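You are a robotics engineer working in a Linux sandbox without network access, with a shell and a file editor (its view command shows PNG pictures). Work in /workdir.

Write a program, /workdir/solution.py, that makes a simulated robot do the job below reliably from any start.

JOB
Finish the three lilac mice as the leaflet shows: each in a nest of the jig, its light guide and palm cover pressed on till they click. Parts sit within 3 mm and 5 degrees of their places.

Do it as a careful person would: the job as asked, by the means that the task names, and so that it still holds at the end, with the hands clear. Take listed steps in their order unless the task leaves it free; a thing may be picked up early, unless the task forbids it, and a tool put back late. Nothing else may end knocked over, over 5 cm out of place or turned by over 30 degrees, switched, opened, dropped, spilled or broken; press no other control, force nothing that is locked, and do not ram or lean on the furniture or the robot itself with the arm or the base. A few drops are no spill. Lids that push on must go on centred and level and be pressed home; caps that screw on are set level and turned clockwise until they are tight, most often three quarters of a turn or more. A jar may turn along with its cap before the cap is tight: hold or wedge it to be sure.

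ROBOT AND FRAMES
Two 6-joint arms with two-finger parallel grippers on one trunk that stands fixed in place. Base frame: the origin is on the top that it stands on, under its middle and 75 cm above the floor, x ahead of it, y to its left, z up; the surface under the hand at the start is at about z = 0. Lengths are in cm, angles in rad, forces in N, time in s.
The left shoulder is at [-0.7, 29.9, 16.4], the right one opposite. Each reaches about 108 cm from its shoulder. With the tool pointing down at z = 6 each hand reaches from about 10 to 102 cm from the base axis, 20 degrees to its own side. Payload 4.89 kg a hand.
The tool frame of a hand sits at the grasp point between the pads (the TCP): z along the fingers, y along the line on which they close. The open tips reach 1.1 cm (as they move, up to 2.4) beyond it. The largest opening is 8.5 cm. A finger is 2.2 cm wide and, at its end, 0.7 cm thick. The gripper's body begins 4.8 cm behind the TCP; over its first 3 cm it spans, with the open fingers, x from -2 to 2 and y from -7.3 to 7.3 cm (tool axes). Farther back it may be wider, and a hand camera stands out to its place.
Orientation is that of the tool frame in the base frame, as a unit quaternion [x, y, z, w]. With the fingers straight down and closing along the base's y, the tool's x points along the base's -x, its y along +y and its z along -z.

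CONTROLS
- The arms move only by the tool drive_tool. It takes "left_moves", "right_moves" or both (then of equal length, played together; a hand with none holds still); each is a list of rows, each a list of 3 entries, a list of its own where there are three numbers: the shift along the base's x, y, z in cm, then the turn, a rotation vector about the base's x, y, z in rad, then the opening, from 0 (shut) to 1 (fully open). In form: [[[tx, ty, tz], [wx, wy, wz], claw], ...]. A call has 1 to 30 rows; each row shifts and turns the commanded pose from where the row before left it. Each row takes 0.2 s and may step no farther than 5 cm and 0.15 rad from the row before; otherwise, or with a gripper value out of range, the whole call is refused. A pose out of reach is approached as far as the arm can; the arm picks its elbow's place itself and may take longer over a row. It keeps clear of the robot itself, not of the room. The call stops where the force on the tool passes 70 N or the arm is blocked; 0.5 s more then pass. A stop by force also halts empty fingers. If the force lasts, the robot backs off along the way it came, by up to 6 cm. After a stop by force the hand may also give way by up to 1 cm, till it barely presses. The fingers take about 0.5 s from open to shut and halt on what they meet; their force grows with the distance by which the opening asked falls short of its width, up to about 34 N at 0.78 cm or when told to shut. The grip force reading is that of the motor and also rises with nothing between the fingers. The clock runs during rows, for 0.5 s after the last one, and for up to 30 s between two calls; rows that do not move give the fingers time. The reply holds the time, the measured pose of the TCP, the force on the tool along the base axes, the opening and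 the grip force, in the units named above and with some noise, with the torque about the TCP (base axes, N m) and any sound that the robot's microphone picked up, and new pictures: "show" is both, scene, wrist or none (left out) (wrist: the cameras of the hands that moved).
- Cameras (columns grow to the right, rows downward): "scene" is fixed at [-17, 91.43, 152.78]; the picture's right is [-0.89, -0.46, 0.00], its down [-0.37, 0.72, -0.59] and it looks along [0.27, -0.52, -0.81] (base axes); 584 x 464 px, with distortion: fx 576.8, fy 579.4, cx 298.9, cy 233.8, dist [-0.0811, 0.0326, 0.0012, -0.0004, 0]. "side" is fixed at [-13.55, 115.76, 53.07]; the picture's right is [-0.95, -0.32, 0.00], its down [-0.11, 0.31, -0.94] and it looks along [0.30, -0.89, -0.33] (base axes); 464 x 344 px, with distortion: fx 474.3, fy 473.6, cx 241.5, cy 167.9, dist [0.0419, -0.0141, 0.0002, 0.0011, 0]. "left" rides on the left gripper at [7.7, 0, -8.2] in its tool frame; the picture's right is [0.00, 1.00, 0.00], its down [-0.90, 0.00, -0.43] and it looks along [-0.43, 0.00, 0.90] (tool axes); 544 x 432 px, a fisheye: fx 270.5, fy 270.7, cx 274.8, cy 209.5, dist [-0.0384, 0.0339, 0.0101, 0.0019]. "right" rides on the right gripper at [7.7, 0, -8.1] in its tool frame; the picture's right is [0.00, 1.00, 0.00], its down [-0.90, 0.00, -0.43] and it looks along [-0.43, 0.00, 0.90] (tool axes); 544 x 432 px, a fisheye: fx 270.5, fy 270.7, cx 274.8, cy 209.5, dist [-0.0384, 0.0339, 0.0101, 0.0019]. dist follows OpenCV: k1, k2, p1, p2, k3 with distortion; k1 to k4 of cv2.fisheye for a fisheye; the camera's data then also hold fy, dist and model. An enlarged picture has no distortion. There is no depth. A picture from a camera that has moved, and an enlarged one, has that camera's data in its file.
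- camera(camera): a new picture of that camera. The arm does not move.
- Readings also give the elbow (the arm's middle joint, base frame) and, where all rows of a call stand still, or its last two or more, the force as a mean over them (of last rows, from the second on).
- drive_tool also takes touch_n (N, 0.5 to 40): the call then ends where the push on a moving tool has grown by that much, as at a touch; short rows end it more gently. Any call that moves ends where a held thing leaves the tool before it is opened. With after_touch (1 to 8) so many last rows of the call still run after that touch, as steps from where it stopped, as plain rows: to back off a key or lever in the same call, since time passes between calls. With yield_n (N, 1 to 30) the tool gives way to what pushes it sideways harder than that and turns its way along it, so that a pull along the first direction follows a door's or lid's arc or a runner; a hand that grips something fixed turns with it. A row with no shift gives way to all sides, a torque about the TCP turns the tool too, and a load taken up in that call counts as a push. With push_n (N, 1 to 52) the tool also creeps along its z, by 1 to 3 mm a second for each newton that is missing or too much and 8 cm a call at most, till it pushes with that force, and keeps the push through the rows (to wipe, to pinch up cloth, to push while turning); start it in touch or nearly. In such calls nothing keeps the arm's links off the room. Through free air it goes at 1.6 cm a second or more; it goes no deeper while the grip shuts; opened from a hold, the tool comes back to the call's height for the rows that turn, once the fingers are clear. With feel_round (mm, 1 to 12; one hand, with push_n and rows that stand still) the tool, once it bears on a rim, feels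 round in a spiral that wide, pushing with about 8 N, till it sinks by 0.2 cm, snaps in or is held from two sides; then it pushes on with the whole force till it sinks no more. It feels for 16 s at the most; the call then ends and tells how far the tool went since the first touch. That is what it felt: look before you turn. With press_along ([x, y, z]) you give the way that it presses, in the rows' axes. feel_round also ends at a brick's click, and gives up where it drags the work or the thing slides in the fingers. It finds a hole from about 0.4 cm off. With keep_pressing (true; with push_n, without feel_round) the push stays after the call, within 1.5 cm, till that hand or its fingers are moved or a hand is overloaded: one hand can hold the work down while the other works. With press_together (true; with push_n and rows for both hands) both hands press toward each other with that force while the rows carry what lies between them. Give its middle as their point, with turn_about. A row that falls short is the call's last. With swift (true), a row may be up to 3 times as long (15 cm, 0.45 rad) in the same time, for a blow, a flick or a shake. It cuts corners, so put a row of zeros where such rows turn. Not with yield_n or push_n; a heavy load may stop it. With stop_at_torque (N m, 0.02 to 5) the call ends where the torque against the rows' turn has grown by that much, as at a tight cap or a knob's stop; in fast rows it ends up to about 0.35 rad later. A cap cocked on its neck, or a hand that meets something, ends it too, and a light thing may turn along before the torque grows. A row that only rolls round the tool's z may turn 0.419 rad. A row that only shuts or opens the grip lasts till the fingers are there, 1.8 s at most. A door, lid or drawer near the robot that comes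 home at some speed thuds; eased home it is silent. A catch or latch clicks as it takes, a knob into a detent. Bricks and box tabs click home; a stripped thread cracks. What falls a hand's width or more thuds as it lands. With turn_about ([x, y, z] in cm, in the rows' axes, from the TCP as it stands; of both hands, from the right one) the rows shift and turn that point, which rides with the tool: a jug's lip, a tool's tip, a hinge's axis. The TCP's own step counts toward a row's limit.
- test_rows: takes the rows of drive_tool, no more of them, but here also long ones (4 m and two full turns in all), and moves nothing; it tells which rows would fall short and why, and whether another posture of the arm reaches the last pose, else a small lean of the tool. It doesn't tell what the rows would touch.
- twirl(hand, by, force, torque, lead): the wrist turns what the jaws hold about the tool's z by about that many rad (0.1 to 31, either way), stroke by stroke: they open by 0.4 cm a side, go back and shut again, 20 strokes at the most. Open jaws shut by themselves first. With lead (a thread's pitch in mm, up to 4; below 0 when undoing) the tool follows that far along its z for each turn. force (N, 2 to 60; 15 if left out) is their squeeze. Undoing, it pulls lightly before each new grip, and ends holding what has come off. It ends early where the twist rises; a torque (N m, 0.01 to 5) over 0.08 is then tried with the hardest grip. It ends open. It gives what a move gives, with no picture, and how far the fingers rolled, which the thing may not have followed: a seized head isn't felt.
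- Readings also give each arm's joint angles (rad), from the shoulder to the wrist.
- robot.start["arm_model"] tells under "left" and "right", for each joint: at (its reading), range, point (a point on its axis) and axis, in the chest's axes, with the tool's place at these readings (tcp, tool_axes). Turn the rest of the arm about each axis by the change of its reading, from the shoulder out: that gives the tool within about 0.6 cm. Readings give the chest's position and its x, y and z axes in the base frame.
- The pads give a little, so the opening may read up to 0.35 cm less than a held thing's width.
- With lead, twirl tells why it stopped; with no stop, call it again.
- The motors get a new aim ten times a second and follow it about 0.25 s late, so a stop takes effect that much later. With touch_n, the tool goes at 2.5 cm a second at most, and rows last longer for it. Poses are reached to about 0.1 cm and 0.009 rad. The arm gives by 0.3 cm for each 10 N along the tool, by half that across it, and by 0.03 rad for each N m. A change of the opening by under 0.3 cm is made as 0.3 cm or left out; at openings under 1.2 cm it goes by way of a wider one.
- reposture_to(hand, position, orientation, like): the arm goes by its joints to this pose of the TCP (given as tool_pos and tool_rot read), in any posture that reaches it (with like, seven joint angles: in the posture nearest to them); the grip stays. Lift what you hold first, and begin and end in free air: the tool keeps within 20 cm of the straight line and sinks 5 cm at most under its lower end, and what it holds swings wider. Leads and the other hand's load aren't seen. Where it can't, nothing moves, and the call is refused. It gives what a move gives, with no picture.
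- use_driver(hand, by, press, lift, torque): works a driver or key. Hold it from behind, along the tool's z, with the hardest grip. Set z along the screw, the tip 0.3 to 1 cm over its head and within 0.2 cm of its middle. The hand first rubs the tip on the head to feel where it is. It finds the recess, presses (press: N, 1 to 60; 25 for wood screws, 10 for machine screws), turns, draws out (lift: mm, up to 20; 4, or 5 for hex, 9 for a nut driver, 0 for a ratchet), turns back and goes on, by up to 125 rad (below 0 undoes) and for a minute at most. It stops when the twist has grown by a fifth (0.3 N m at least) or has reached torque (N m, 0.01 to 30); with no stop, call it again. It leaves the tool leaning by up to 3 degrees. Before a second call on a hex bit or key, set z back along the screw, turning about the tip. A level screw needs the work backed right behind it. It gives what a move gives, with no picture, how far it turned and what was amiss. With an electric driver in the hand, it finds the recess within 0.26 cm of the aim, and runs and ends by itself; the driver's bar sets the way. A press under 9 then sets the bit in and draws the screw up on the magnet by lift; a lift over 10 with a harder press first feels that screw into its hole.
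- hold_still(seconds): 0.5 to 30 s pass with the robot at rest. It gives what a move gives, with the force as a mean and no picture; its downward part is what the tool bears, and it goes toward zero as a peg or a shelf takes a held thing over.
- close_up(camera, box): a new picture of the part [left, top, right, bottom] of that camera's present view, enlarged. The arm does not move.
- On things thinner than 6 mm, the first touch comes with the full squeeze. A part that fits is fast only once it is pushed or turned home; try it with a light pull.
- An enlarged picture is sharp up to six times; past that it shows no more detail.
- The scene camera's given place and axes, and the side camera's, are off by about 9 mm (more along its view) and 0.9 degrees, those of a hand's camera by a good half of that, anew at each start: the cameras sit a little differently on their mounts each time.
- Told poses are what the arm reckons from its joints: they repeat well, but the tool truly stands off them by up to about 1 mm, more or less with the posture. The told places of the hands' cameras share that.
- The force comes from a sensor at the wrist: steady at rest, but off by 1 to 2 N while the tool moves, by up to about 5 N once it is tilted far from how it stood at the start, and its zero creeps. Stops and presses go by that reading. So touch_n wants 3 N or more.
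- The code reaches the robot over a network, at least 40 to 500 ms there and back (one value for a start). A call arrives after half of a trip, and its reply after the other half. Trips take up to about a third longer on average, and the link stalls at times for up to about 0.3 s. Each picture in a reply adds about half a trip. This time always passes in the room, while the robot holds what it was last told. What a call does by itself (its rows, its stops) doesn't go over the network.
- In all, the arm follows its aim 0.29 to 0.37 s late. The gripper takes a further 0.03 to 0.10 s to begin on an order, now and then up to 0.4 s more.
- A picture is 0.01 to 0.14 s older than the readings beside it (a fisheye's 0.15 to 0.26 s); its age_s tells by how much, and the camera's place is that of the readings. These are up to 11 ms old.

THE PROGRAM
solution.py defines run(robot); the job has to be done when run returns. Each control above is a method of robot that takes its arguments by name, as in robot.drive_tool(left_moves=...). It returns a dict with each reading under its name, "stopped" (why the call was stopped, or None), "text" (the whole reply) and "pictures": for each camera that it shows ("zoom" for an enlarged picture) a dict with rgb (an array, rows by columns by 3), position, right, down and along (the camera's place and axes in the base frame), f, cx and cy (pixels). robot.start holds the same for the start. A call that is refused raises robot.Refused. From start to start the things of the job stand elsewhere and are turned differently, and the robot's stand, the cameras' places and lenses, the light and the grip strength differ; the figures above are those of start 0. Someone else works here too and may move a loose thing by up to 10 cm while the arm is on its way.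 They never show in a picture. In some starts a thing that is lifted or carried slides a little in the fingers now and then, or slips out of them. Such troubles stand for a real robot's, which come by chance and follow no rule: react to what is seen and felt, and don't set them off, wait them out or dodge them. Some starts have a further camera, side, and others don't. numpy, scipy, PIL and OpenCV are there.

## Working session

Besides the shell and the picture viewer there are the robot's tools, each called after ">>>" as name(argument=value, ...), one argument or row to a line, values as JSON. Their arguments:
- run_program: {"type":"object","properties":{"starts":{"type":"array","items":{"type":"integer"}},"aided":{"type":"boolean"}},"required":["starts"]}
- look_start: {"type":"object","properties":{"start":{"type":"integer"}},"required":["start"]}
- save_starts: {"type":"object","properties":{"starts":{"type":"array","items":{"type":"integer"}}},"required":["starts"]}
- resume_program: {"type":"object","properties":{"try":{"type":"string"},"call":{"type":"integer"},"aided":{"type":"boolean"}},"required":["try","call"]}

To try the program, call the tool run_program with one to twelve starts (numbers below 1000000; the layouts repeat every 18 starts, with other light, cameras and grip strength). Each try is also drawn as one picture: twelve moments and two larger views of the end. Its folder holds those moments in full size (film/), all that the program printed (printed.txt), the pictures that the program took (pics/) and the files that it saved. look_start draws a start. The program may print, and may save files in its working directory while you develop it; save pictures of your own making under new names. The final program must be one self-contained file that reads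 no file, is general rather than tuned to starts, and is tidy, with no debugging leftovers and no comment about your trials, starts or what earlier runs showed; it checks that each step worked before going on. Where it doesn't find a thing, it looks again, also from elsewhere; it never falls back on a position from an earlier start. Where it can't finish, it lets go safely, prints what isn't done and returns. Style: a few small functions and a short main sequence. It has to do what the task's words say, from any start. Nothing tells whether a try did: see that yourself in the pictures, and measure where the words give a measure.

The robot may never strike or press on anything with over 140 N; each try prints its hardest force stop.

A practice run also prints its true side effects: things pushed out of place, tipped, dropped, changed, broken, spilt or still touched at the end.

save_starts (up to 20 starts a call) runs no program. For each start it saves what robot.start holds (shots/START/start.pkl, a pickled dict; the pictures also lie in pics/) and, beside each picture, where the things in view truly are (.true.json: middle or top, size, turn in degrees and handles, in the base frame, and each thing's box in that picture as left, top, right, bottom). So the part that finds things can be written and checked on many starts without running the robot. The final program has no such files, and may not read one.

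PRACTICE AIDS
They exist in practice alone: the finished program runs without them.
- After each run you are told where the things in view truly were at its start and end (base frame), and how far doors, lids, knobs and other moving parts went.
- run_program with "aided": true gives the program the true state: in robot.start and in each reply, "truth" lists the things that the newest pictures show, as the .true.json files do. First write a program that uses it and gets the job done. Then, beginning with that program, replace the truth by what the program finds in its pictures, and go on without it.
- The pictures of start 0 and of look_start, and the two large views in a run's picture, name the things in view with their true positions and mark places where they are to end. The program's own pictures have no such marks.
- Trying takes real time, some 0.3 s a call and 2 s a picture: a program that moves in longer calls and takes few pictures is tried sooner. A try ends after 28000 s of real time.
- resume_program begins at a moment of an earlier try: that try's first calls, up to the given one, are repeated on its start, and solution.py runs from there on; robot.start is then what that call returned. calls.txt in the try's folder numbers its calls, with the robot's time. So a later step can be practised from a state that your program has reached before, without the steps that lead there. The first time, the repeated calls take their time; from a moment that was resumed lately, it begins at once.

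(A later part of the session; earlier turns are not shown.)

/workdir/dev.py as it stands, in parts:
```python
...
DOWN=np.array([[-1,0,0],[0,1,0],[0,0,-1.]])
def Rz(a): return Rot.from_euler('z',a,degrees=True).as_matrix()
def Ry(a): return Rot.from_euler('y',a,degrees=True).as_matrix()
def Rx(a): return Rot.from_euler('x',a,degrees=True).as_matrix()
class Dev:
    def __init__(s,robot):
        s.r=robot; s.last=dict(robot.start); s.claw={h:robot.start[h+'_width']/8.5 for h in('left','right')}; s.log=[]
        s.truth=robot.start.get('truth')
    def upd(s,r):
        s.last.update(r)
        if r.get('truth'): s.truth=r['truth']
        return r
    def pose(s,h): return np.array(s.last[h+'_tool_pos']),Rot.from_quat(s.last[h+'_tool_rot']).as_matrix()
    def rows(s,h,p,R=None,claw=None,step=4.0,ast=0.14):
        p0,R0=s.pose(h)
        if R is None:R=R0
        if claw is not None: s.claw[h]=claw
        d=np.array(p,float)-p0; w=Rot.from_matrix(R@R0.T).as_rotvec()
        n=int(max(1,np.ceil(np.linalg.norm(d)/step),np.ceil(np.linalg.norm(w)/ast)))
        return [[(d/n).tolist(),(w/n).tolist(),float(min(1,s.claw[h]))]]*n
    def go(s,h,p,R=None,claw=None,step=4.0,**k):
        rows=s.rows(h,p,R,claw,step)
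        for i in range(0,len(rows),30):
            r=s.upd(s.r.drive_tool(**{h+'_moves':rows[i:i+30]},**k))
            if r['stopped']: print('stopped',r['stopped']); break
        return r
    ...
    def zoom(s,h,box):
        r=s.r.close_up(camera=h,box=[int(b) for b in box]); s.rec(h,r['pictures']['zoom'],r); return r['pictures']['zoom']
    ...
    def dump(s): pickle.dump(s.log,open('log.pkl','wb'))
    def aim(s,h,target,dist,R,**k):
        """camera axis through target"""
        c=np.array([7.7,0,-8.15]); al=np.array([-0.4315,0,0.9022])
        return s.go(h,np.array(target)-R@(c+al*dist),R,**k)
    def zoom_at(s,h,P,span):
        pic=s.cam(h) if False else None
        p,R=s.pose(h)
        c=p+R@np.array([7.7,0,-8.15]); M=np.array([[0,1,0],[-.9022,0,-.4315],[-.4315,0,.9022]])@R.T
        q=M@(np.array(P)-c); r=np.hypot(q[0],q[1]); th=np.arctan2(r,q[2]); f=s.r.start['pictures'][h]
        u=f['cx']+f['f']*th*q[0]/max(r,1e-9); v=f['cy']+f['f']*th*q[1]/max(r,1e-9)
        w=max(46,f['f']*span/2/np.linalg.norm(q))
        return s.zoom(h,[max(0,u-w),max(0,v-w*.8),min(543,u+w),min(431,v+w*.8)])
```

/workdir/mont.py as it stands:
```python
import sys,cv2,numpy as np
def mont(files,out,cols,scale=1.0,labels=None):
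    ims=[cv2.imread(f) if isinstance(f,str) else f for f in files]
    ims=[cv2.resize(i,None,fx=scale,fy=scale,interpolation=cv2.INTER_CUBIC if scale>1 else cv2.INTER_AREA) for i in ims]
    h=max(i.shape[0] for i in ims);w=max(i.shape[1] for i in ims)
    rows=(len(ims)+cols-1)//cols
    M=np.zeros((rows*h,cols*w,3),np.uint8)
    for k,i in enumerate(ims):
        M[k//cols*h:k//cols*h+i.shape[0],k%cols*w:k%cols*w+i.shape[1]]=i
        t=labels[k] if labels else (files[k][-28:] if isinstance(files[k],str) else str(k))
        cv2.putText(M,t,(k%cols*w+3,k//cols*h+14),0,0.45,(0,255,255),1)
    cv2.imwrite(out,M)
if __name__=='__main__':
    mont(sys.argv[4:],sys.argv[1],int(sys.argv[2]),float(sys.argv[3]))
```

>>> run_program(
  starts=[0],
)

```text
start 0: the program ran to its end; ended at 64 s after 57 calls; force stops 0; side effects: none; picture: runs/004_start0/film.png
truly, at the start (base frame, cm): bare lilac mouse middle [26.8, 18.0, 1.9], turned -22.0 degrees; bare lilac mouse middle [42.2, 19.2, 1.9], turned -19.0 degrees; bare lilac mouse middle [23.6, 35.3, 1.9], turned 176.0 degrees; pink light guide middle [28.8, -33.8, 1.6], turned -90.0 degrees; lilac palm cover middle [28.0, -43.6, 1.6], turned -89.0 degrees; pink light guide middle [37.0, -33.8, 1.6], turned -90.0 degrees; lilac palm cover middle [36.7, -42.6, 1.6], turned -92.0 degrees; pink light guide middle [45.2, -33.8, 1.6], turned -90.0 degrees; lilac palm cover middle [45.7, -42.6, 1.6], turned -82.0 degrees; left mouse button middle [43.1, 16.1, 2.7], turned to -0.0 degrees (shut 0.0, open 1.0); yellow speed button middle [41.9, 18.3, 3.4], slid to -0.0 (shut 0.0, open 0.1); scroll wheel middle [41.1, 16.0, 2.4], turned to -0.0 degrees (shut 0.0, open 360.0); yellow thumb button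 middle [44.7, 17.0, 2.2], slid to -0.0 (shut 0.0, open 0.1); leaflet middle [65.3, -10.2, 13.3], turned -90.0 degrees; right mouse button middle [39.6, 17.3, 2.7], turned to -0.0 degrees (shut 0.0, open 1.0); yellow thumb button middle [29.2, 15.7, 2.2], slid to -0.0 (shut 0.0, open 0.1)
truly, at the end (base frame, cm): bare lilac mouse middle [26.8, 18.0, 1.9], turned -22.0 degrees; bare lilac mouse middle [42.2, 19.2, 1.9], turned -19.0 degrees; bare lilac mouse middle [23.6, 35.3, 1.9], turned 176.0 degrees; pink light guide middle [28.8, -33.8, 1.6], turned -90.0 degrees; lilac palm cover middle [28.0, -43.6, 1.6], turned -89.0 degrees; pink light guide middle [37.0, -33.8, 1.6], turned -90.0 degrees; lilac palm cover middle [36.7, -42.6, 1.6], turned -92.0 degrees; pink light guide middle [45.2, -33.8, 1.6], turned -90.0 degrees; lilac palm cover middle [45.7, -42.6, 1.6], turned -82.0 degrees; scroll wheel middle [41.1, 16.0, 2.4], turned to -0.0 degrees (shut 0.0, open 360.0); left mouse button middle [27.5, 14.9, 2.7], turned to -0.0 degrees (shut 0.0, open 1.0); left mouse button middle [43.1, 16.1, 2.7], turned to -0.0 degrees (shut 0.0, open 1.0); yellow thumb button middle [29.2, 15.7, 2.2], slid to -0.0 (shut 0.0, open 0.1); right mouse button middle [39.6, 17.3, 2.7], turned to -0.0 degrees (shut 0.0, open 1.0); scroll wheel middle [25.5, 14.8, 2.4], turned to -0.0 degrees (shut 0.0, open 360.0); yellow speed button middle [41.9, 18.3, 3.4], slid to -0.0 (shut 0.0, open 0.1)
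truly, parts that move: left mouse button turns from 0 (shut) to 1 (open) degrees: -0 at the start, -0 to -0 on the way, -0 at the end; yellow speed button slides from 0 (shut) to 1 (open) mm: -0 at the start, -0 to -0 on the way, -0 at the end; scroll wheel turns from 0 (shut) to 360 (open) degrees: -0 at the start, -0 to -0 on the way, -0 at the end; yellow thumb button slides from 0 (shut) to 1 (open) mm: -0 at the start, -0 to -0 on the way, -0 at the end; right mouse button turns from 0 (shut) to 1 (open) degrees: -0 at the start, -0 to -0 on the way, -0 at the end; left mouse button turns from 0 (shut) to 1 (open) degrees: -0 at the start, -0 to -0 on the way, -0 at the end; left mouse button turns from 0 (shut) to 1 (open) degrees: -0 at the start, -0 to -0 on the way, -0 at the end; scroll wheel turns from 0 (shut) to 360 (open) degrees: -0 at the start, -0 to -0 on the way, -0 at the end
0 25.5 [40.44 -6.94 20.44] [0.625, 0.424, 0.0, 1.384, 1.443, 1.316, 0.576]
0 0 [31.79 -6.97 19.93] [0.84, 0.168, 0.0, 1.773, 1.943, 1.567, 0.838]
0 -25 [24.22 -7.07 15.87] [1.136, 0.143, 0.0, 2.04, 2.374, 1.965, 1.098]
90 0 [ 37.07 -12.16  19.97] [0.834, 0.332, 0.0, 1.562, 1.892, 1.571, 2.407]
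-90 0 [37.19 -9.83 19.95] [0.805, 0.286, 0.0, 1.625, 1.913, 1.569, 3.065]
-90 25.5 [37.21 -9.73 19.96] [0.803, 0.284, 0.0, 1.627, 1.913, 1.569, 3.061]
0 25.5 [ 40.46 -16.08  10.24] [0.73, 0.668, 0.0, 1.274, 1.597, 1.279, 0.677]
0 25.5 [40.38 -6.93 10.31] [0.627, 0.508, 0.0, 1.532, 1.674, 1.319, 0.581]
0 25.5 [40.44  1.98 10.35] [0.503, 0.377, 0.0, 1.726, 1.705, 1.36, 0.459]
0 25.5 [40.46 -6.95 20.36] [0.424, 0.208, 0.0, 1.67, 1.466, 1.389, 0.389]
0 0 [31.72 -7.05 19.91] [0.62, -0.122, 0.0, 2.072, 1.95, 1.567, 0.621]
0 -25 [24.29 -6.98 15.9 ] [0.969, -0.19, 0.0, 2.384, 2.45, 1.936, 0.922]
90 0 [ 37.06 -12.27  19.82] [0.447, -0.127, 0.0, 2.075, 1.941, 1.571, -1.126]
-90 0 [36.98 -5.1  19.86] [0.592, 0.002, 0.0, 1.957, 1.953, 1.571, -3.061]
-90 25.5 [36.97 -5.12 19.86] [0.592, -0.002, 0.0, 1.963, 1.963, 1.573, -3.06]
0 25.5 [36.82 -5.08 19.84] [0.593, -0.003, 0.0, 1.963, 1.963, 1.573, -3.058]
0 25.5 [36.81 -4.98 19.82] [0.6, 0.0, 0.0, 1.96, 1.963, 1.581, -3.06]
0 25.5 [36.74 -4.88 19.84] [0.602, 0.0, 0.0, 1.96, 1.963, 1.581, -3.058]
```

```bash
cd /workdir; F=(runs/004_start0/pics/*zoom.png); python3 mont.py v/a.png 3 1 ${F[0]} ${F[1]} ${F[2]} ${F[3]} ${F[7]} ${F[11]}
```

```text
(no output)
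```

View /workdir/v/a.png

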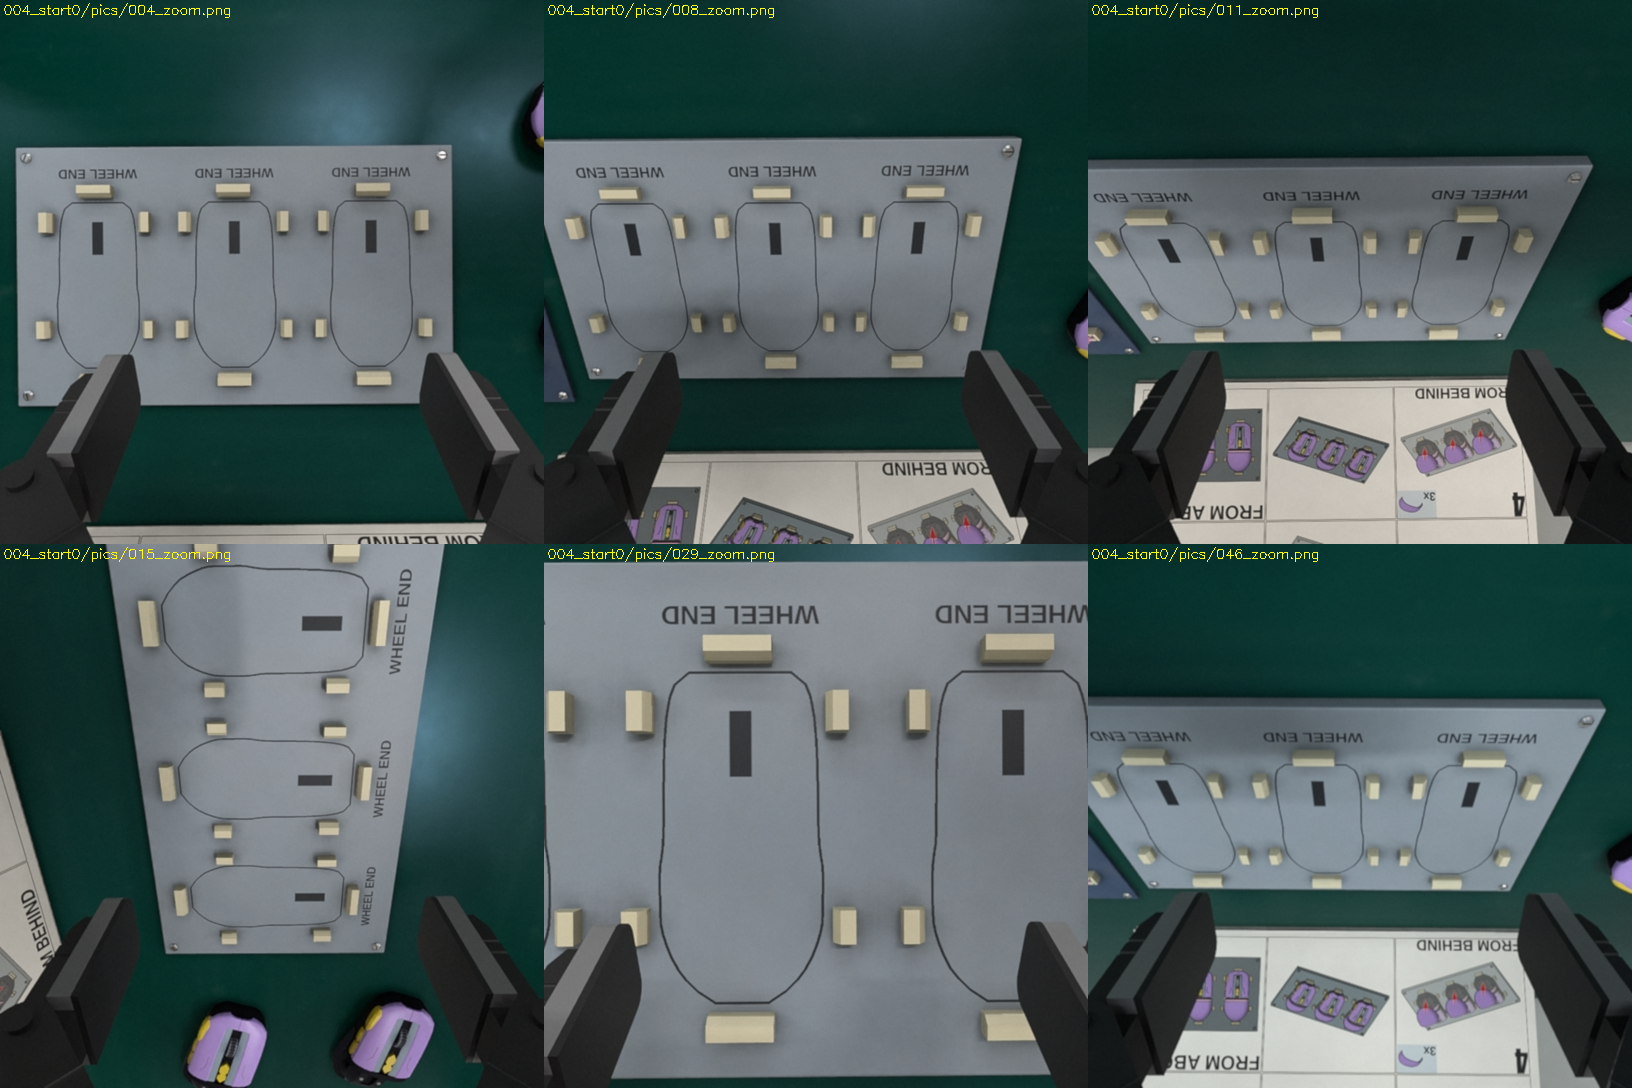

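```bash
cd /workdir; cat > vis.py <<'E'
import numpy as np, cv2, pickle
from scipy.spatial.transform import Rotation as Rot
from scipy.optimize import least_squares
from scipy import ndimage as ndi
class View:
    def __init__(s,pic,mount=None):
        s.pic=pic; s.rgb=np.asarray(pic['rgb']); s.mount=np.zeros(6) if mount is None else mount
        A=np.array([pic['right'],pic['down'],pic['along']],float); u,_,vt=np.linalg.svd(A); s.A0=u@vt; s.p0=np.array(pic['position'],float)
    def frame(s,mount=None):
        m=s.mount if mount is None else mount
        return s.p0+m[:3]@s.A0, Rot.from_rotvec(m[3:6]).as_matrix()@s.A0
    def project(s,P,mount=None):
        p,A=s.frame(mount); q=(np.asarray(P,float)-p)@A.T; c=s.pic; k=c.get('dist')
        m=s.mount if mount is None else mount
        fs=1+m[6] if len(m)>6 else 1
        if c.get('model')=='fisheye':
            r=np.hypot(q[...,0],q[...,1])+1e-9; t=np.arctan2(r,q[...,2]); g=t*(1+k[0]*t**2+k[1]*t**4+k[2]*t**6+k[3]*t**8)/r
            x,y=q[...,0]*g,q[...,1]*g
        else:
            z=np.maximum(q[...,2],1e-3); x,y=q[...,0]/z,q[...,1]/z
            if k is not None:
                r2=np.minimum(x*x+y*y,2); g=1+k[0]*r2+k[1]*r2**2+k[4]*r2**3
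                x,y=x*g+2*k[2]*x*y+k[3]*(r2+2*x*x),y*g+k[2]*(r2+2*y*y)+2*k[3]*x*y
        return np.stack([c['cx']+fs*c['f']*x,c['cy']+fs*c.get('fy',c['f'])*y],-1)
    def ray(s,uv):
        p,A=s.frame(); uv=np.asarray(uv,float); c=s.pic
        d=np.stack([(uv[...,0]-c['cx'])/c['f'],(uv[...,1]-c['cy'])/c['f'],np.ones(uv.shape[:-1])],-1)@A
        return p,d/np.linalg.norm(d,axis=-1,keepdims=True)
    def plane(s,o,ex,ey,n,m,res):
        i,j=np.mgrid[0:n,0:m]; P=np.array(o)+i[...,None]*res*np.array(ex)+j[...,None]*res*np.array(ey)
        uv=s.project(P).astype(np.float32); return cv2.remap(s.rgb,uv[...,0],uv[...,1],cv2.INTER_CUBIC)
    def top(s,x0,x1,y0,y1,z,res):
        return s.plane([x0,y0,z],[1,0,0],[0,1,0],int((x1-x0)/res),int((y1-y0)/res),res)
def tri(views,uvs):
    M=np.zeros((3,3));b=np.zeros(3)
    for v,uv in zip(views,uvs):
        p,d=v.ray(uv); N=np.eye(3)-np.outer(d,d); M+=N; b+=N@p
    P=np.linalg.solve(M,b); return P,[np.round(v.project(P)-uv,1) for v,uv in zip(views,uvs)]
def save(f,rgb): cv2.imwrite(f,np.ascontiguousarray(rgb[...,::-1]))
def profile(img,uv,n,reach,step=.5):
    t=np.arange(-reach,reach+step/2,step); q=(uv[:,None]+t[None,:,None]*n[:,None]).astype(np.float32)
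    return t,cv2.remap(img,q[...,0],q[...,1],cv2.INTER_LINEAR,borderMode=cv2.BORDER_REPLICATE)
E
cat > cal0.py <<'E'
from vis import *
L=pickle.load(open('runs/004_start0/log.pkl','rb'))
for e in L[:4]:
    p,R=e['pose']; v=View(e['pic']); print(np.round(R.T@(v.p0-p),3), np.round(v.A0@R,4).tolist())
def rects(v):
    g=cv2.cvtColor(v.rgb,cv2.COLOR_RGB2GRAY).astype(np.float32)
    out={}
    for k,y in enumerate((-18.9,-8,2.9)):
        c=v.project(np.array([33.3,y,1])); 
        if not(15<c[0]<529 and 15<c[1]<529): continue
        bg=cv2.medianBlur(g.astype(np.uint8),101).astype(np.float32)
        m=cv2.morphologyEx((g<.7*bg).astype(np.uint8),cv2.MORPH_OPEN,np.ones((5,5),np.uint8))
        n,lab,st,cen=cv2.connectedComponentsWithStats(m)
        i=1+np.argmin(np.linalg.norm(cen[1:]-c,axis=1))
        if np.linalg.norm(cen[i]-c)>40 or st[i,4]>3000: continue
        M=cv2.dilate((lab==i).astype(np.uint8),np.ones((7,7),np.uint8))>0
        ring=(cv2.dilate(M.astype(np.uint8),np.ones((3,3),np.uint8))>0)&~M
        w=np.clip(np.median(g[ring])-g,0,None)*M; yy,xx=np.mgrid[:g.shape[0],:g.shape[1]]
        out[k]=np.array([(w*xx).sum(),(w*yy).sum()])/w.sum()
    return out
for h in('left','right'):
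    V=[View(e['pic']) for e in L if e['h']==h and 'model' not in e['pic']]
    O=[rects(v) for v in V]; print([list(o) for o in O])
    def res(x):
        P=x[7:].reshape(3,3)
        return np.concatenate([v.project(P[k],x[:7])-c for v,o in zip(V,O) for k,c in o.items()]+[x[6:7]*300])
    x=least_squares(res,np.r_[np.zeros(7),33.3,-18.9,1,33.3,-8,1,33.3,2.9,1],loss='soft_l1')
    print(h,np.round(x.x,4),np.round(x.fun,1))
E
python3 cal0.py
```

```text
[ 7.589 -0.049 -8.053] [[-0.0016, 1.0, -0.0], [-0.902, -0.0014, -0.4317], [-0.4317, -0.0007, 0.902]]
[ 7.598 -0.049 -8.049] [[-0.0018, 1.0, -0.0001], [-0.9018, -0.0016, -0.4322], [-0.4322, -0.0007, 0.9018]]
[ 7.606 -0.068 -8.075] [[0.0006, 1.0, -0.0004], [-0.9028, 0.0004, -0.43], [-0.43, 0.0006, 0.9028]]
[ 7.586 -0.067 -8.065] [[0.0006, 1.0, -0.0006], [-0.9032, 0.0003, -0.4293], [-0.4293, 0.0008, 0.9032]]
[[0, 1], [0, 1], [0, 1], [0, 1, 2], [0, 1, 2], [0, 1, 2], [], [], [2]]
left [ 3.78200e-01  3.46110e+00 -1.35050e+00 -1.12300e-01  1.45000e-02
  3.04000e-02 -3.00000e-04  3.45912e+01 -2.04522e+01  1.49250e+00
  3.43671e+01 -1.01960e+01  1.19620e+00  3.25404e+01  4.14120e+00
 -8.06780e+00] [-0.4 -1.7  0.6  0.7 -0.1 -0.4  0.1  0.3  0.7  0.  -0.2 -0.1 -1.3  0.
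 -0.5  0.4  8.1 -2.4  0.1 -0.2  1.   0.1 -0.9  0.4 -0.  -0.   1.   0.1
 -1.1  0.5 -0.3  0.2 -0.1]
[[0, 1, 2], [0, 1], [0, 1], [0, 1, 2], [0, 1, 2], [0, 1, 2], [], [1], [1, 2]]
right [ 3.89440e+00  6.56130e+00  6.47950e+00 -2.18100e-01  2.36200e-01
 -5.52400e-01  6.00000e-04  2.91856e+01 -1.44562e+01  2.91960e+00
  3.39033e+01 -7.82660e+00  1.49820e+00  3.86561e+01  2.15410e+00
 -6.64410e+00] [ 12.5  -7.    2.1   0.   -0.4   6.1  -7.2  -0.6   0.3  -0.5 -13.9  26.4
   2.6   0.1  -0.3  -0.5  -1.4   0.4  16.5   0.3  -1.5 -19.3  -0.7   0.6
  -0.2   0.   -6.4 -21.8   0.5   0.8   1.4   0.3   1.    1.8   0.4  -0.8
  -0.5  -0.2   0.2]
```

```bash
cd /workdir; cat > t.py <<'E'
from vis import *
from mont import mont
L=pickle.load(open('runs/004_start0/log.pkl','rb'))
ims=[]
for i in (1,7):
    im=View(L[i]['pic']).top(25,50,-30,10,1,0.05)[...,::-1].copy()
    for y in range(-30,10,5): cv2.putText(im,str(y),(int((y+30)*20),490),0,.4,(0,255,255)); cv2.line(im,(int((y+30)*20),470),(int((y+30)*20),500),(0,255,255))
    for x in range(25,50,5): cv2.putText(im,str(x),(0,int((x-25)*20)),0,.4,(0,255,255)); cv2.line(im,(0,int((x-25)*20)),(30,int((x-25)*20)),(0,255,255))
    ims.append(im)
mont(ims,'v/a.png',2)
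E
python3 t.py
```

```text
(no output)
```

View /workdir/v/a.png

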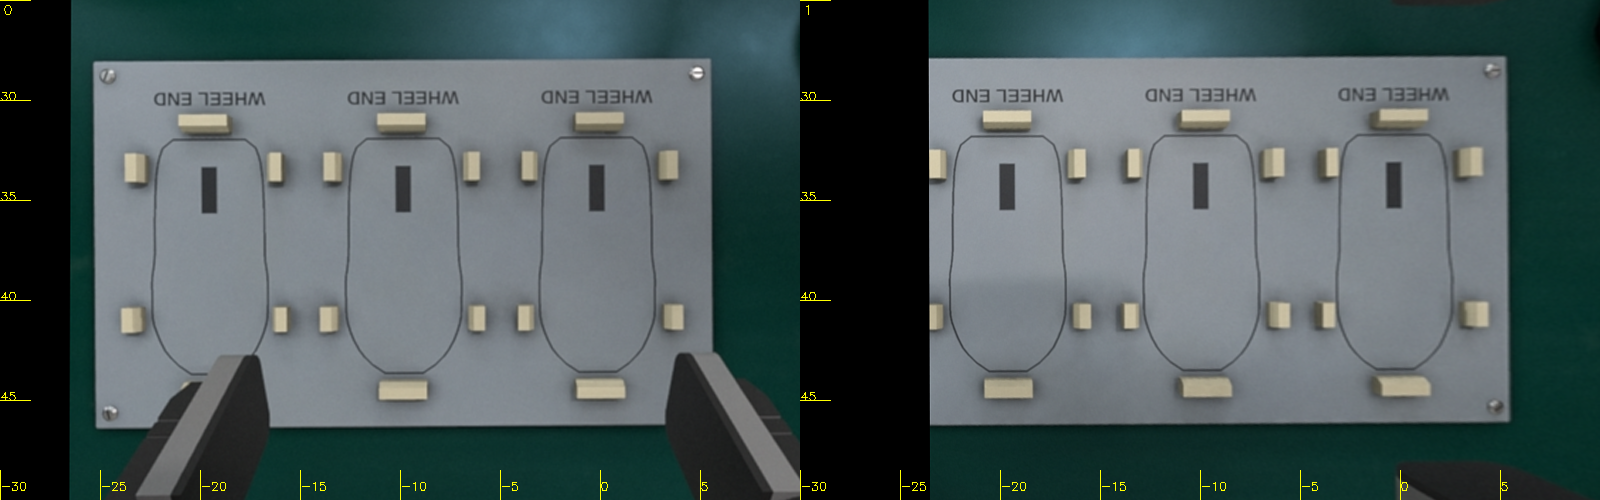

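```bash
cd /workdir; python3 - <<'E'
import re
s=open('dev.py').read()
s=s.replace("""        d=np.array(p,float)-p0; w=Rot.from_matrix(R@R0.T).as_rotvec()
        n=int(max(1,np.ceil(np.linalg.norm(d)/step),np.ceil(np.linalg.norm(w)/ast)))
        return [[(d/n).tolist(),(w/n).tolist(),float(min(1,s.claw[h]))]]*n""","""        p=np.array(p,float); d=p-p0
        def split(R,p):
            t,y=tiltyaw(R); b=azim(h,p); return t,b+(y-b+180)%360-180
        t0,y0=split(R0,p0); t1,y1=split(R,p)
        n=int(max(1,np.ceil(np.linalg.norm(d)/step),np.ceil((np.radians(abs(y1-y0))+np.linalg.norm(t1-t0))/ast)))
        Rs=[Rot.from_rotvec(t0+(t1-t0)*k/n).as_matrix()@Rz(y0+(y1-y0)*k/n)@DOWN for k in range(n+1)]
        return [[(d/n).tolist(),Rot.from_matrix(b@a.T).as_rotvec().tolist(),float(min(1,s.claw[h]))] for a,b in zip(Rs,Rs[1:])]""")
s=s.replace("class Dev:","""def tiltyaw(R):
    z=-R[:,2]; ax=np.cross([0,0,1],z); n=np.linalg.norm(ax); t=ax/max(n,1e-9)*np.arctan2(n,z[2])
    M=Rot.from_rotvec(-t).as_matrix()@R@DOWN.T
    return t,np.degrees(np.arctan2(M[1,0],M[0,0]))
def azim(h,p):
    sg=1 if h=='left' else -1; d=np.array(p[:2])-[6,42*sg]
    return np.degrees(np.arctan2(d[1],d[0])+sg*np.arcsin(min(1,13.3/np.hypot(*d))))
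class Dev:""")
s=s.replace("return s.zoom(h,[max(0,u-w),max(0,v-w*.8),min(543,u+w),min(431,v+w*.8)])","return s.zoom(h,[max(0,u-w),max(0,v-w),min(543,u+w),min(431,v+w)])")
open('dev.py','w').write(s)
E
cat > solution.py <<'E'
import sys; sys.path.insert(0,'/workdir')
from dev import *
def run(robot):
    d=Dev(robot)
    J=np.array([37,-10.,1])
    for h in('left','right'):
        if h=='right': d.go('left',[40,30,30],DOWN)
        d.go(h,[38,-7,30])
        for yaw,tilt,dist,off in[(0,25.5,34,0),(0,0,32,0),(0,-20,30,0),(90,0,32,0),(90,20,32,0),(45,0,32,0),(-45,0,32,0),(-90,0,32,0),(-90,20,32,0),(0,25.5,22,-9.7),(0,25.5,22,0),(0,25.5,22,9.7),(0,0,22,0),(60,0,22,0),(-60,0,22,0)]:
            R=Rz(yaw)@Ry(tilt)@DOWN
            T=J+[0,off,0]
            d.aim(h,T,dist,R)
            d.zoom_at(h,T,32 if dist>25 else 17)
    d.dump()
E
```

```text
(no output)
```

>>> run_program(
  starts=[0],
  aided=true,
)

```text
start 0: the program ran to its end; ended at 100 s after 63 calls; force stops 0; side effects: none; picture: runs/005_start0/film.png
truly, at the start (base frame, cm): bare lilac mouse middle [26.8, 18.0, 1.9], turned -22.0 degrees; bare lilac mouse middle [42.2, 19.2, 1.9], turned -19.0 degrees; bare lilac mouse middle [23.6, 35.3, 1.9], turned 176.0 degrees; pink light guide middle [28.8, -33.8, 1.6], turned -90.0 degrees; lilac palm cover middle [28.0, -43.6, 1.6], turned -89.0 degrees; pink light guide middle [37.0, -33.8, 1.6], turned -90.0 degrees; lilac palm cover middle [36.7, -42.6, 1.6], turned -92.0 degrees; pink light guide middle [45.2, -33.8, 1.6], turned -90.0 degrees; lilac palm cover middle [45.7, -42.6, 1.6], turned -82.0 degrees; left mouse button middle [43.1, 16.1, 2.7], turned to -0.0 degrees (shut 0.0, open 1.0); yellow speed button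 middle [41.9, 18.3, 3.4], slid to -0.0 (shut 0.0, open 0.1); scroll wheel middle [41.1, 16.0, 2.4], turned to -0.0 degrees (shut 0.0, open 360.0); yellow thumb button middle [44.7, 17.0, 2.2], slid to -0.0 (shut 0.0, open 0.1); leaflet middle [65.3, -10.2, 13.3], turned -90.0 degrees; right mouse button middle [39.6, 17.3, 2.7], turned to -0.0 degrees (shut 0.0, open 1.0); yellow thumb button middle [29.2, 15.7, 2.2], slid to -0.0 (shut 0.0, open 0.1)
truly, at the end (base frame, cm): bare lilac mouse middle [26.8, 18.0, 1.9], turned -22.0 degrees; bare lilac mouse middle [42.2, 19.2, 1.9], turned -19.0 degrees; bare lilac mouse middle [23.6, 35.3, 1.9], turned 176.0 degrees; pink light guide middle [28.8, -33.8, 1.6], turned -90.0 degrees; lilac palm cover middle [28.0, -43.6, 1.6], turned -89.0 degrees; pink light guide middle [37.0, -33.8, 1.6], turned -90.0 degrees; lilac palm cover middle [36.7, -42.6, 1.6], turned -92.0 degrees; pink light guide middle [45.2, -33.8, 1.6], turned -90.0 degrees; lilac palm cover middle [45.7, -42.6, 1.6], turned -82.0 degrees; left mouse button middle [27.5, 14.9, 2.7], turned to -0.0 degrees (shut 0.0, open 1.0); scroll wheel middle [41.1, 16.0, 2.4], turned to -0.0 degrees (shut 0.0, open 360.0); yellow thumb button middle [29.2, 15.7, 2.2], slid to -0.0 (shut 0.0, open 0.1); left mouse button middle [43.1, 16.1, 2.7], turned to -0.0 degrees (shut 0.0, open 1.0); scroll wheel middle [25.5, 14.8, 2.4], turned to -0.0 degrees (shut 0.0, open 360.0); right mouse button middle [39.6, 17.3, 2.7], turned to -0.0 degrees (shut 0.0, open 1.0); yellow speed button middle [26.4, 17.1, 3.4], slid to -0.0 (shut 0.0, open 0.1)
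truly, parts that move: left mouse button turns from 0 (shut) to 1 (open) degrees: -0 at the start, -0 to -0 on the way, -0 at the end; yellow speed button slides from 0 (shut) to 1 (open) mm: -0 at the start, -0 to -0 on the way, -0 at the end; scroll wheel turns from 0 (shut) to 360 (open) degrees: -0 at the start, -0 to -0 on the way, -0 at the end; yellow thumb button slides from 0 (shut) to 1 (open) mm: -0 at the start, -0 to -0 on the way, -0 at the end; right mouse button turns from 0 (shut) to 1 (open) degrees: -0 at the start, -0 to -0 on the way, -0 at the end; left mouse button turns from 0 (shut) to 1 (open) degrees: -0 at the start, -0 to -0 on the way, -0 at the end; left mouse button turns from 0 (shut) to 1 (open) degrees: -0 at the start, -0 to -0 on the way, -0 at the end; scroll wheel turns from 0 (shut) to 360 (open) degrees: -0 at the start, -0 to -0 on the way, -0 at the end
```

```bash
cd /workdir; sed -i 's#runs/004_start0#runs/005_start0#; s/(-18.9,-8,2.9)/(-19.7,-10,-0.3)/; s/33.3,y,1/34.3,y,1/; s/33.3,-18.9,1,33.3,-8,1,33.3,2.9,1/34.3,-19.7,1,34.3,-10,1,34.3,-.3,1/; s/>40 or/>25 or/' cal0.py; sed -i 's/x\[6:7\]\*300/x[6:7]*FS/; s/^def rects/import sys; FS=float(sys.argv[1]); np.set_printoptions(suppress=True,linewidth=200)\ndef rects/' cal0.py; python3 cal0.py 30; python3 cal0.py 30000 | grep -A1 -E "^(left|right)"
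```

```text
[ 7.58 -0.07 -8.07] [[0.001, 1.0, -0.0001], [-0.9023, 0.0009, -0.4312], [-0.4312, 0.0005, 0.9023]]
[ 7.636 -0.04  -8.095] [[-0.0008, 1.0, 0.0005], [-0.9022, -0.0005, -0.4313], [-0.4313, -0.0008, 0.9022]]
[ 7.682 -0.039 -8.123] [[-0.0013, 1.0, 0.0001], [-0.9023, -0.0012, -0.4311], [-0.4311, -0.0007, 0.9023]]
[ 7.779 -0.026 -8.121] [[0.0011, 1.0, 0.0041], [-0.903, 0.0027, -0.4297], [-0.4297, -0.0032, 0.9029]]
[[0, 1, 2], [0, 1, 2], [0, 1, 2], [0, 1, 2], [0, 1, 2], [0, 1, 2], [0, 1, 2], [0, 1, 2], [0, 1, 2], [0], [1], [2], [1], [1, 2], [0, 1]]
left [ -0.1995  -0.1292  -0.8807   0.0026  -0.0023  -0.0038   0.0003  34.2984 -20.0889   0.8461  34.2923 -10.0692   0.893   34.2702  -0.0589   0.8753] [ 0.3 -0.2  0.3 -0.   0.4  0.   0.2 -0.5  0.2 -0.1  0.1 -0.2  0.4 -0.6  0.   0.5 -0.3 -0.4  0.3  0.1  0.1  0.2 -0.1  0.1  0.3 -0.   0.2 -0.   0.2 -0.2 -0.7 -0.1 -0.8  0.5 -0.7  0.6 -0.1 -0.3  0.1
  0.1  0.2  0.1 -0.7 -0.1 -0.4  0.1 -0.4 -0.  -0.3 -0.1 -0.1  0.  -0.1 -0.  -0.1 -0.1 -0.2  0.1 -0.1  0.  -0.6  0.1  0.2 -0.2  0.1  0.  33.9  7.   0.2 -0.8  0. ]
[[0, 1, 2], [0, 1, 2], [0, 1, 2], [0, 1, 2], [0, 1, 2], [0, 1, 2], [0, 1, 2], [0, 1, 2], [0, 1, 2], [0], [1], [2], [1], [1, 2], [0, 1]]
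right [ -0.2527   0.2991   0.2929  -0.0109   0.0005   0.0026  -0.0074  34.3528 -20.1157   0.9405  34.346  -10.0859   0.9437  34.3405  -0.0653   0.9579] [ 0.4  0.3  0.5  0.4  0.6  0.4 -0.3 -0.1 -0.3  0.1 -0.5  0.2  0.   1.  -0.2  0.5 -0.5  0.  -0.1 -0.2  0.   0.1  0.   0.1  0.3 -0.   0.4 -0.   0.4 -0.1 -0.  -0.2  0.1 -0.  -0.1  0.  -0.2 -0.3 -0.2
 -0.3 -0.2 -0.3 -0.2 -0.1 -0.2  0.1 -0.2  0.1  0.2 -0.3  0.1 -0.3 -0.  -0.5 -0.   0.4  0.  -0.1  0.   0.2 -0.2  0.5  0.3 -0.7  0.1 -0.  -0.4 -0.2  0.4 -0.3 -0.2]
left [ -0.1994  -0.1296  -0.8722   0.0026  -0.0023  -0.0038   0.      34.2984 -20.089    0.8465  34.2924 -10.0692   0.8928  34.2702  -0.0588   0.875 ] [ 0.3 -0.2  0.3 -0.   0.4  0.   0.2 -0.5  0.2 -0.1  0.1 -0.2  0.4 -0.6  0.   0.5 -0.3 -0.4  0.3  0.1  0.1  0.2 -0.1  0.1  0.3 -0.   0.2 -0.   0.2 -0.2 -0.7 -0.1 -0.8  0.5 -0.7  0.6 -0.1 -0.3  0.1
  0.1  0.2  0.1 -0.7 -0.1 -0.4  0.1 -0.4 -0.  -0.3 -0.1 -0.1  0.  -0.1 -0.  -0.1 -0.1 -0.2  0.1 -0.1  0.  -0.6  0.1  0.2 -0.2  0.1  0.  33.8  7.   0.2 -0.8  0. ]
--
right [ -0.2548   0.3065   0.0862  -0.011    0.0004   0.0026  -0.      34.353  -20.1121   0.9442  34.3443 -10.0857   0.9483  34.3414  -0.0683   0.9633] [ 0.3  0.2  0.5  0.3  0.7  0.3 -0.4 -0.1 -0.3  0.  -0.4  0.2  0.1  1.  -0.2  0.5 -0.5  0.  -0.1 -0.1  0.1  0.1  0.1  0.3  0.3 -0.1  0.5 -0.   0.5  0.   0.  -0.2  0.1 -0.1  0.1  0.1 -0.4 -0.2 -0.2
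 -0.3 -0.2 -0.2 -0.3  0.1 -0.3  0.1 -0.2  0.1  0.1 -0.2  0.1 -0.4 -0.1 -0.6  0.1  0.4  0.  -0.1 -0.1  0.2 -0.2  0.6  0.2 -0.7 -0.1 -0.2 -0.3 -0.3  0.5 -0.2 -0. ]
```

```bash
cd /workdir; cat >> vis.py <<'E'
M0={'left':np.array([-0.1994,-0.1296,-0.8722,0.0026,-0.0023,-0.0038]),'right':np.array([-0.2548,0.3065,0.0862,-0.011,0.0004,0.0026])}
def load(run,M=M0):
    import glob
    L=pickle.load(open(glob.glob(f'/workdir/runs/{run:03d}_*/log.pkl')[0],'rb'))
    V=[]
    for e in L:
        v=View(e['pic'],M.get(e['h'])); v.e=e; V.append(v)
    return V
def grid(im,x0,y0,res,step=1,col=(0,255,255),alpha=.35):
    """im rows=x, cols=y"""
    o=im.copy(); n,m=im.shape[:2]
    for x in np.arange(np.ceil(x0/step)*step,x0+n*res,step):
        r=int(round((x-x0)/res)); cv2.line(o,(0,r),(m,r),col); cv2.putText(im,f'{x:g}',(0,r-2),0,.4,col)
    for y in np.arange(np.ceil(y0/step)*step,y0+m*res,step):
        c=int(round((y-y0)/res)); cv2.line(o,(c,0),(c,n),col); cv2.putText(im,f'{y:g}',(c+2,10),0,.4,col)
    return cv2.addWeighted(im,1-alpha,o,alpha,0)
E
cat > t.py <<'E'
from vis import *
from mont import mont
np.set_printoptions(suppress=True,linewidth=200)
V=load(5)
v=V[10]; cx,cy,z=37.0,-10.07,.89
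res=.02
im=v.top(cx-9.5,cx+9.5,cy-5.5,cy+5.5,z,res)
g=cv2.GaussianBlur(cv2.cvtColor(im,cv2.COLOR_RGB2GRAY).astype(np.float32),(0,0),1.5)
def sub(p,i): 
    a,b,c=p[i-1:i+2]; return i+.5*(a-c)/(a-2*b+c)
for x in np.arange(-5.2,6.6,.4):
    r=int(round((x+9.5)/res)); row=g[r]; c=int(5.5/res)
    lo=int(1.0/res); hi=int(3.1/res)
    a=c+lo+np.argmin(row[c+lo:c+hi]); b=c-hi+np.argmin(row[c-hi:c-lo])
    print(round(x,2),round(sub(row,a)*res-5.5,3),round(sub(row,b)*res-5.5,3))
col=g[:,int(6.2/res)]
for a,b in((-5.5,-4.5),(6,6.9)):
    i0=int((a+9.5)/res); i=i0+np.argmin(col[i0:int((b+9.5)/res)]); print('end',sub(col,i)*res-9.5)
d=np.gradient(g[:,int(5.5/res)]); i0=int(5/res); s=d[i0:i0+int(4/res)]; print('rect x',(i0+np.argmin(s))*res-9.5,(i0+np.argmax(s))*res-9.5)
d=np.gradient(g[int(6.8/res)]); i0=int(4.5/res); s=d[i0:i0+int(2/res)]; print('rect y',(i0+np.argmin(s))*res-5.5,(i0+np.argmax(s))*res-5.5)
a=grid(im[...,::-1].copy(),-9.5,-5.5,res)
b=grid(V[0].top(cx-11,cx+11,cy-17,cy+17,z,.03)[...,::-1].copy(),-11,-17,.03)
cv2.imwrite('v/a.png',np.hstack([a,np.pad(b,((0,a.shape[0]-b.shape[0]),(0,0),(0,0)))]))
E
python3 t.py
```

```text
-5.2 2.04 -2.02
-4.8 2.438 -2.422
-4.4 2.584 -2.57
-4.0 2.659 -2.643
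-3.6 2.719 -2.704
-3.2 2.753 -2.737
-2.8 2.786 -2.769
-2.4 2.803 -2.784
-2.0 2.821 -2.8
-1.6 2.821 -2.8
-1.2 2.836 -2.815
-0.8 2.838 -2.815
-0.4 2.839 -2.814
0.0 2.84 -2.813
0.4 2.856 -2.827
0.8 2.874 -2.844
1.2 2.907 -2.876
1.6 2.965 -2.933
2.0 3.005 -2.972
2.4 3.01 -2.976
2.8 3.005 -2.973
3.2 2.994 -2.959
3.6 2.995 -2.958
4.0 2.951 -2.916
4.4 2.852 -2.816
4.8 2.716 -2.68
5.2 2.543 -2.505
5.6 2.316 -2.277
6.0 1.993 -1.954
6.4 1.564 -1.524
end -5.340707820504904
end 6.782181727290155
rect x -3.92 -1.5199999999999996
rect y -0.3799999999999999 0.40000000000000036
```

View /workdir/v/a.png

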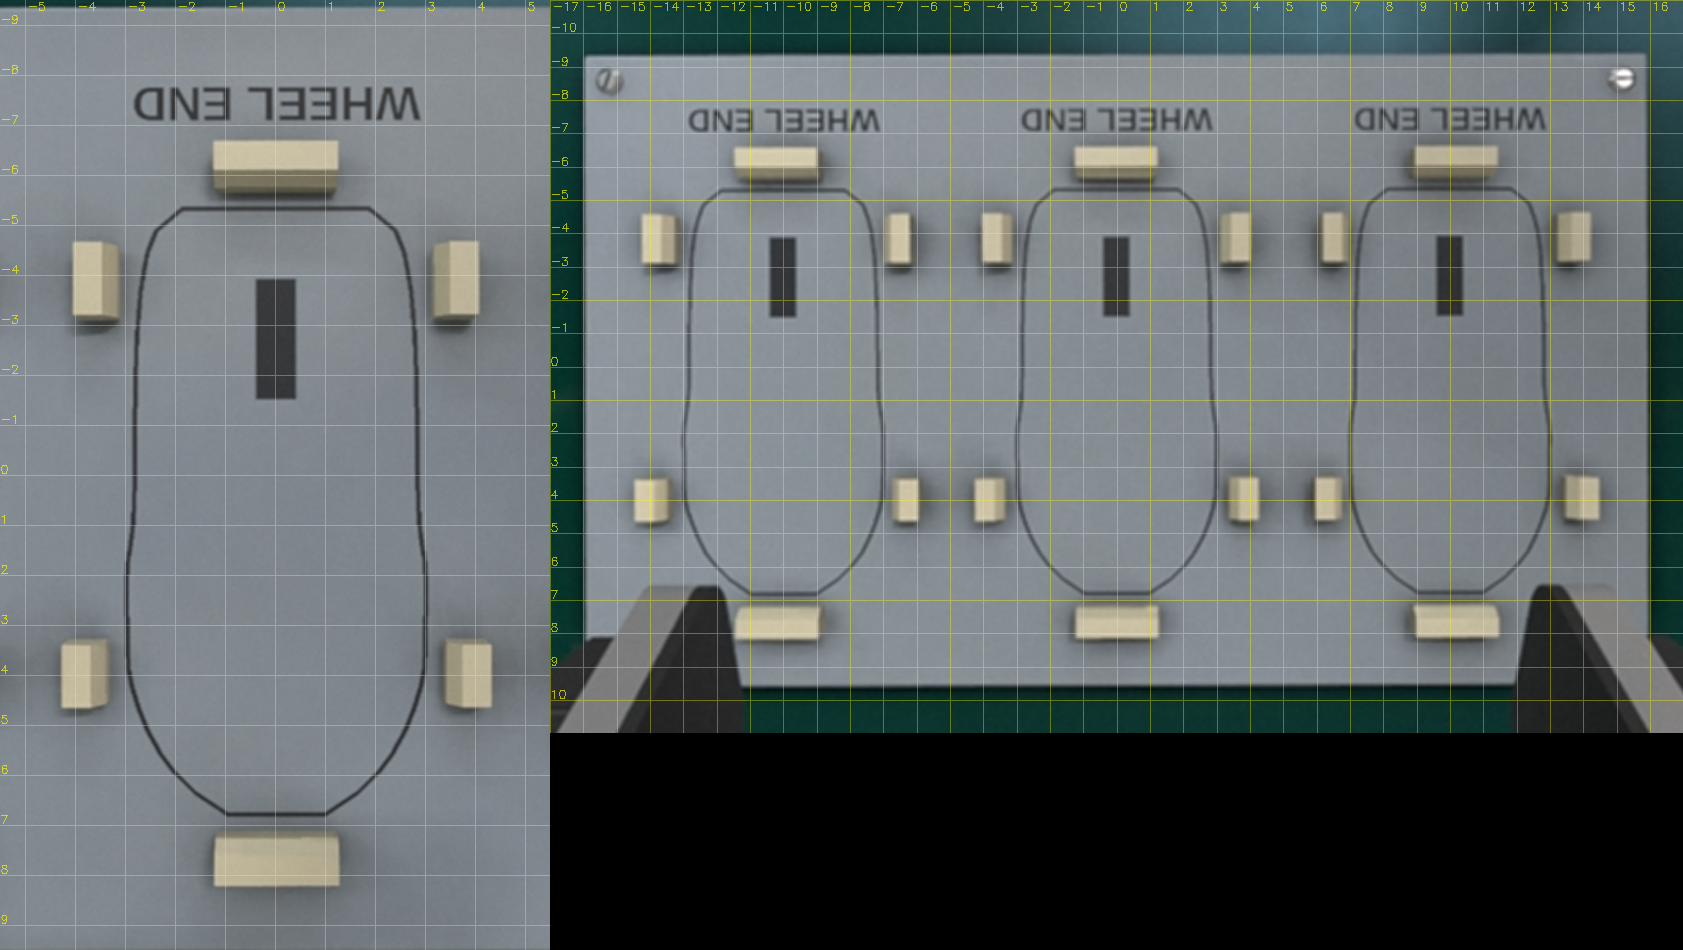

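```bash
cd /workdir; cat > solution.py <<'E'
import sys; sys.path.insert(0,'/workdir')
from dev import *
def run(robot):
    d=Dev(robot)
    d.go('left',[45,20,32])
    m=np.array([42.2,19.2,2.0])
    for yaw,tilt,dist in[(-109,-50,20),(-109,-30,18),(-64,-45,20),(-19,-45,20),(71,-45,20),(161-360,-45,20),(-150,-40,20)]:
        R=Rz(yaw)@Ry(tilt)@DOWN
        d.aim('left',m+[0,0,15],dist,R)
        d.aim('left',m,dist,R); print(yaw,tilt,d.pose('left')[0], d.last['left_joint angles'])
        d.zoom_at('left',m,14 if yaw not in(-109,71) else 9)
        d.aim('left',m+[0,0,15],dist,R)
    for yaw,tilt,dist,c,g in[(0,-50,20,[28,-43.6,1.6],[28.8,-33.8,1.6]),(90,-50,22,[36.7,-42.6,1.6],None),(130,-40,22,[45.7,-42.6,1.6],None),(-90,-45,22,[36.7,-42.6,1.6],[37,-33.8,1.6])]:
        R=Rz(yaw)@Ry(tilt)@DOWN
        T=np.array(c) if g is None else (np.array(c)+g)/2
        d.aim('right',T+[0,0,15],dist,R);d.aim('right',T,dist,R); print(yaw,tilt,d.pose('right')[0])
        d.zoom_at('right',c,9)
        if g: d.zoom_at('right',g,9)
        d.aim('right',T+[0,0,15],dist,R)
    d.dump()
E
```

```text
(no output)
```

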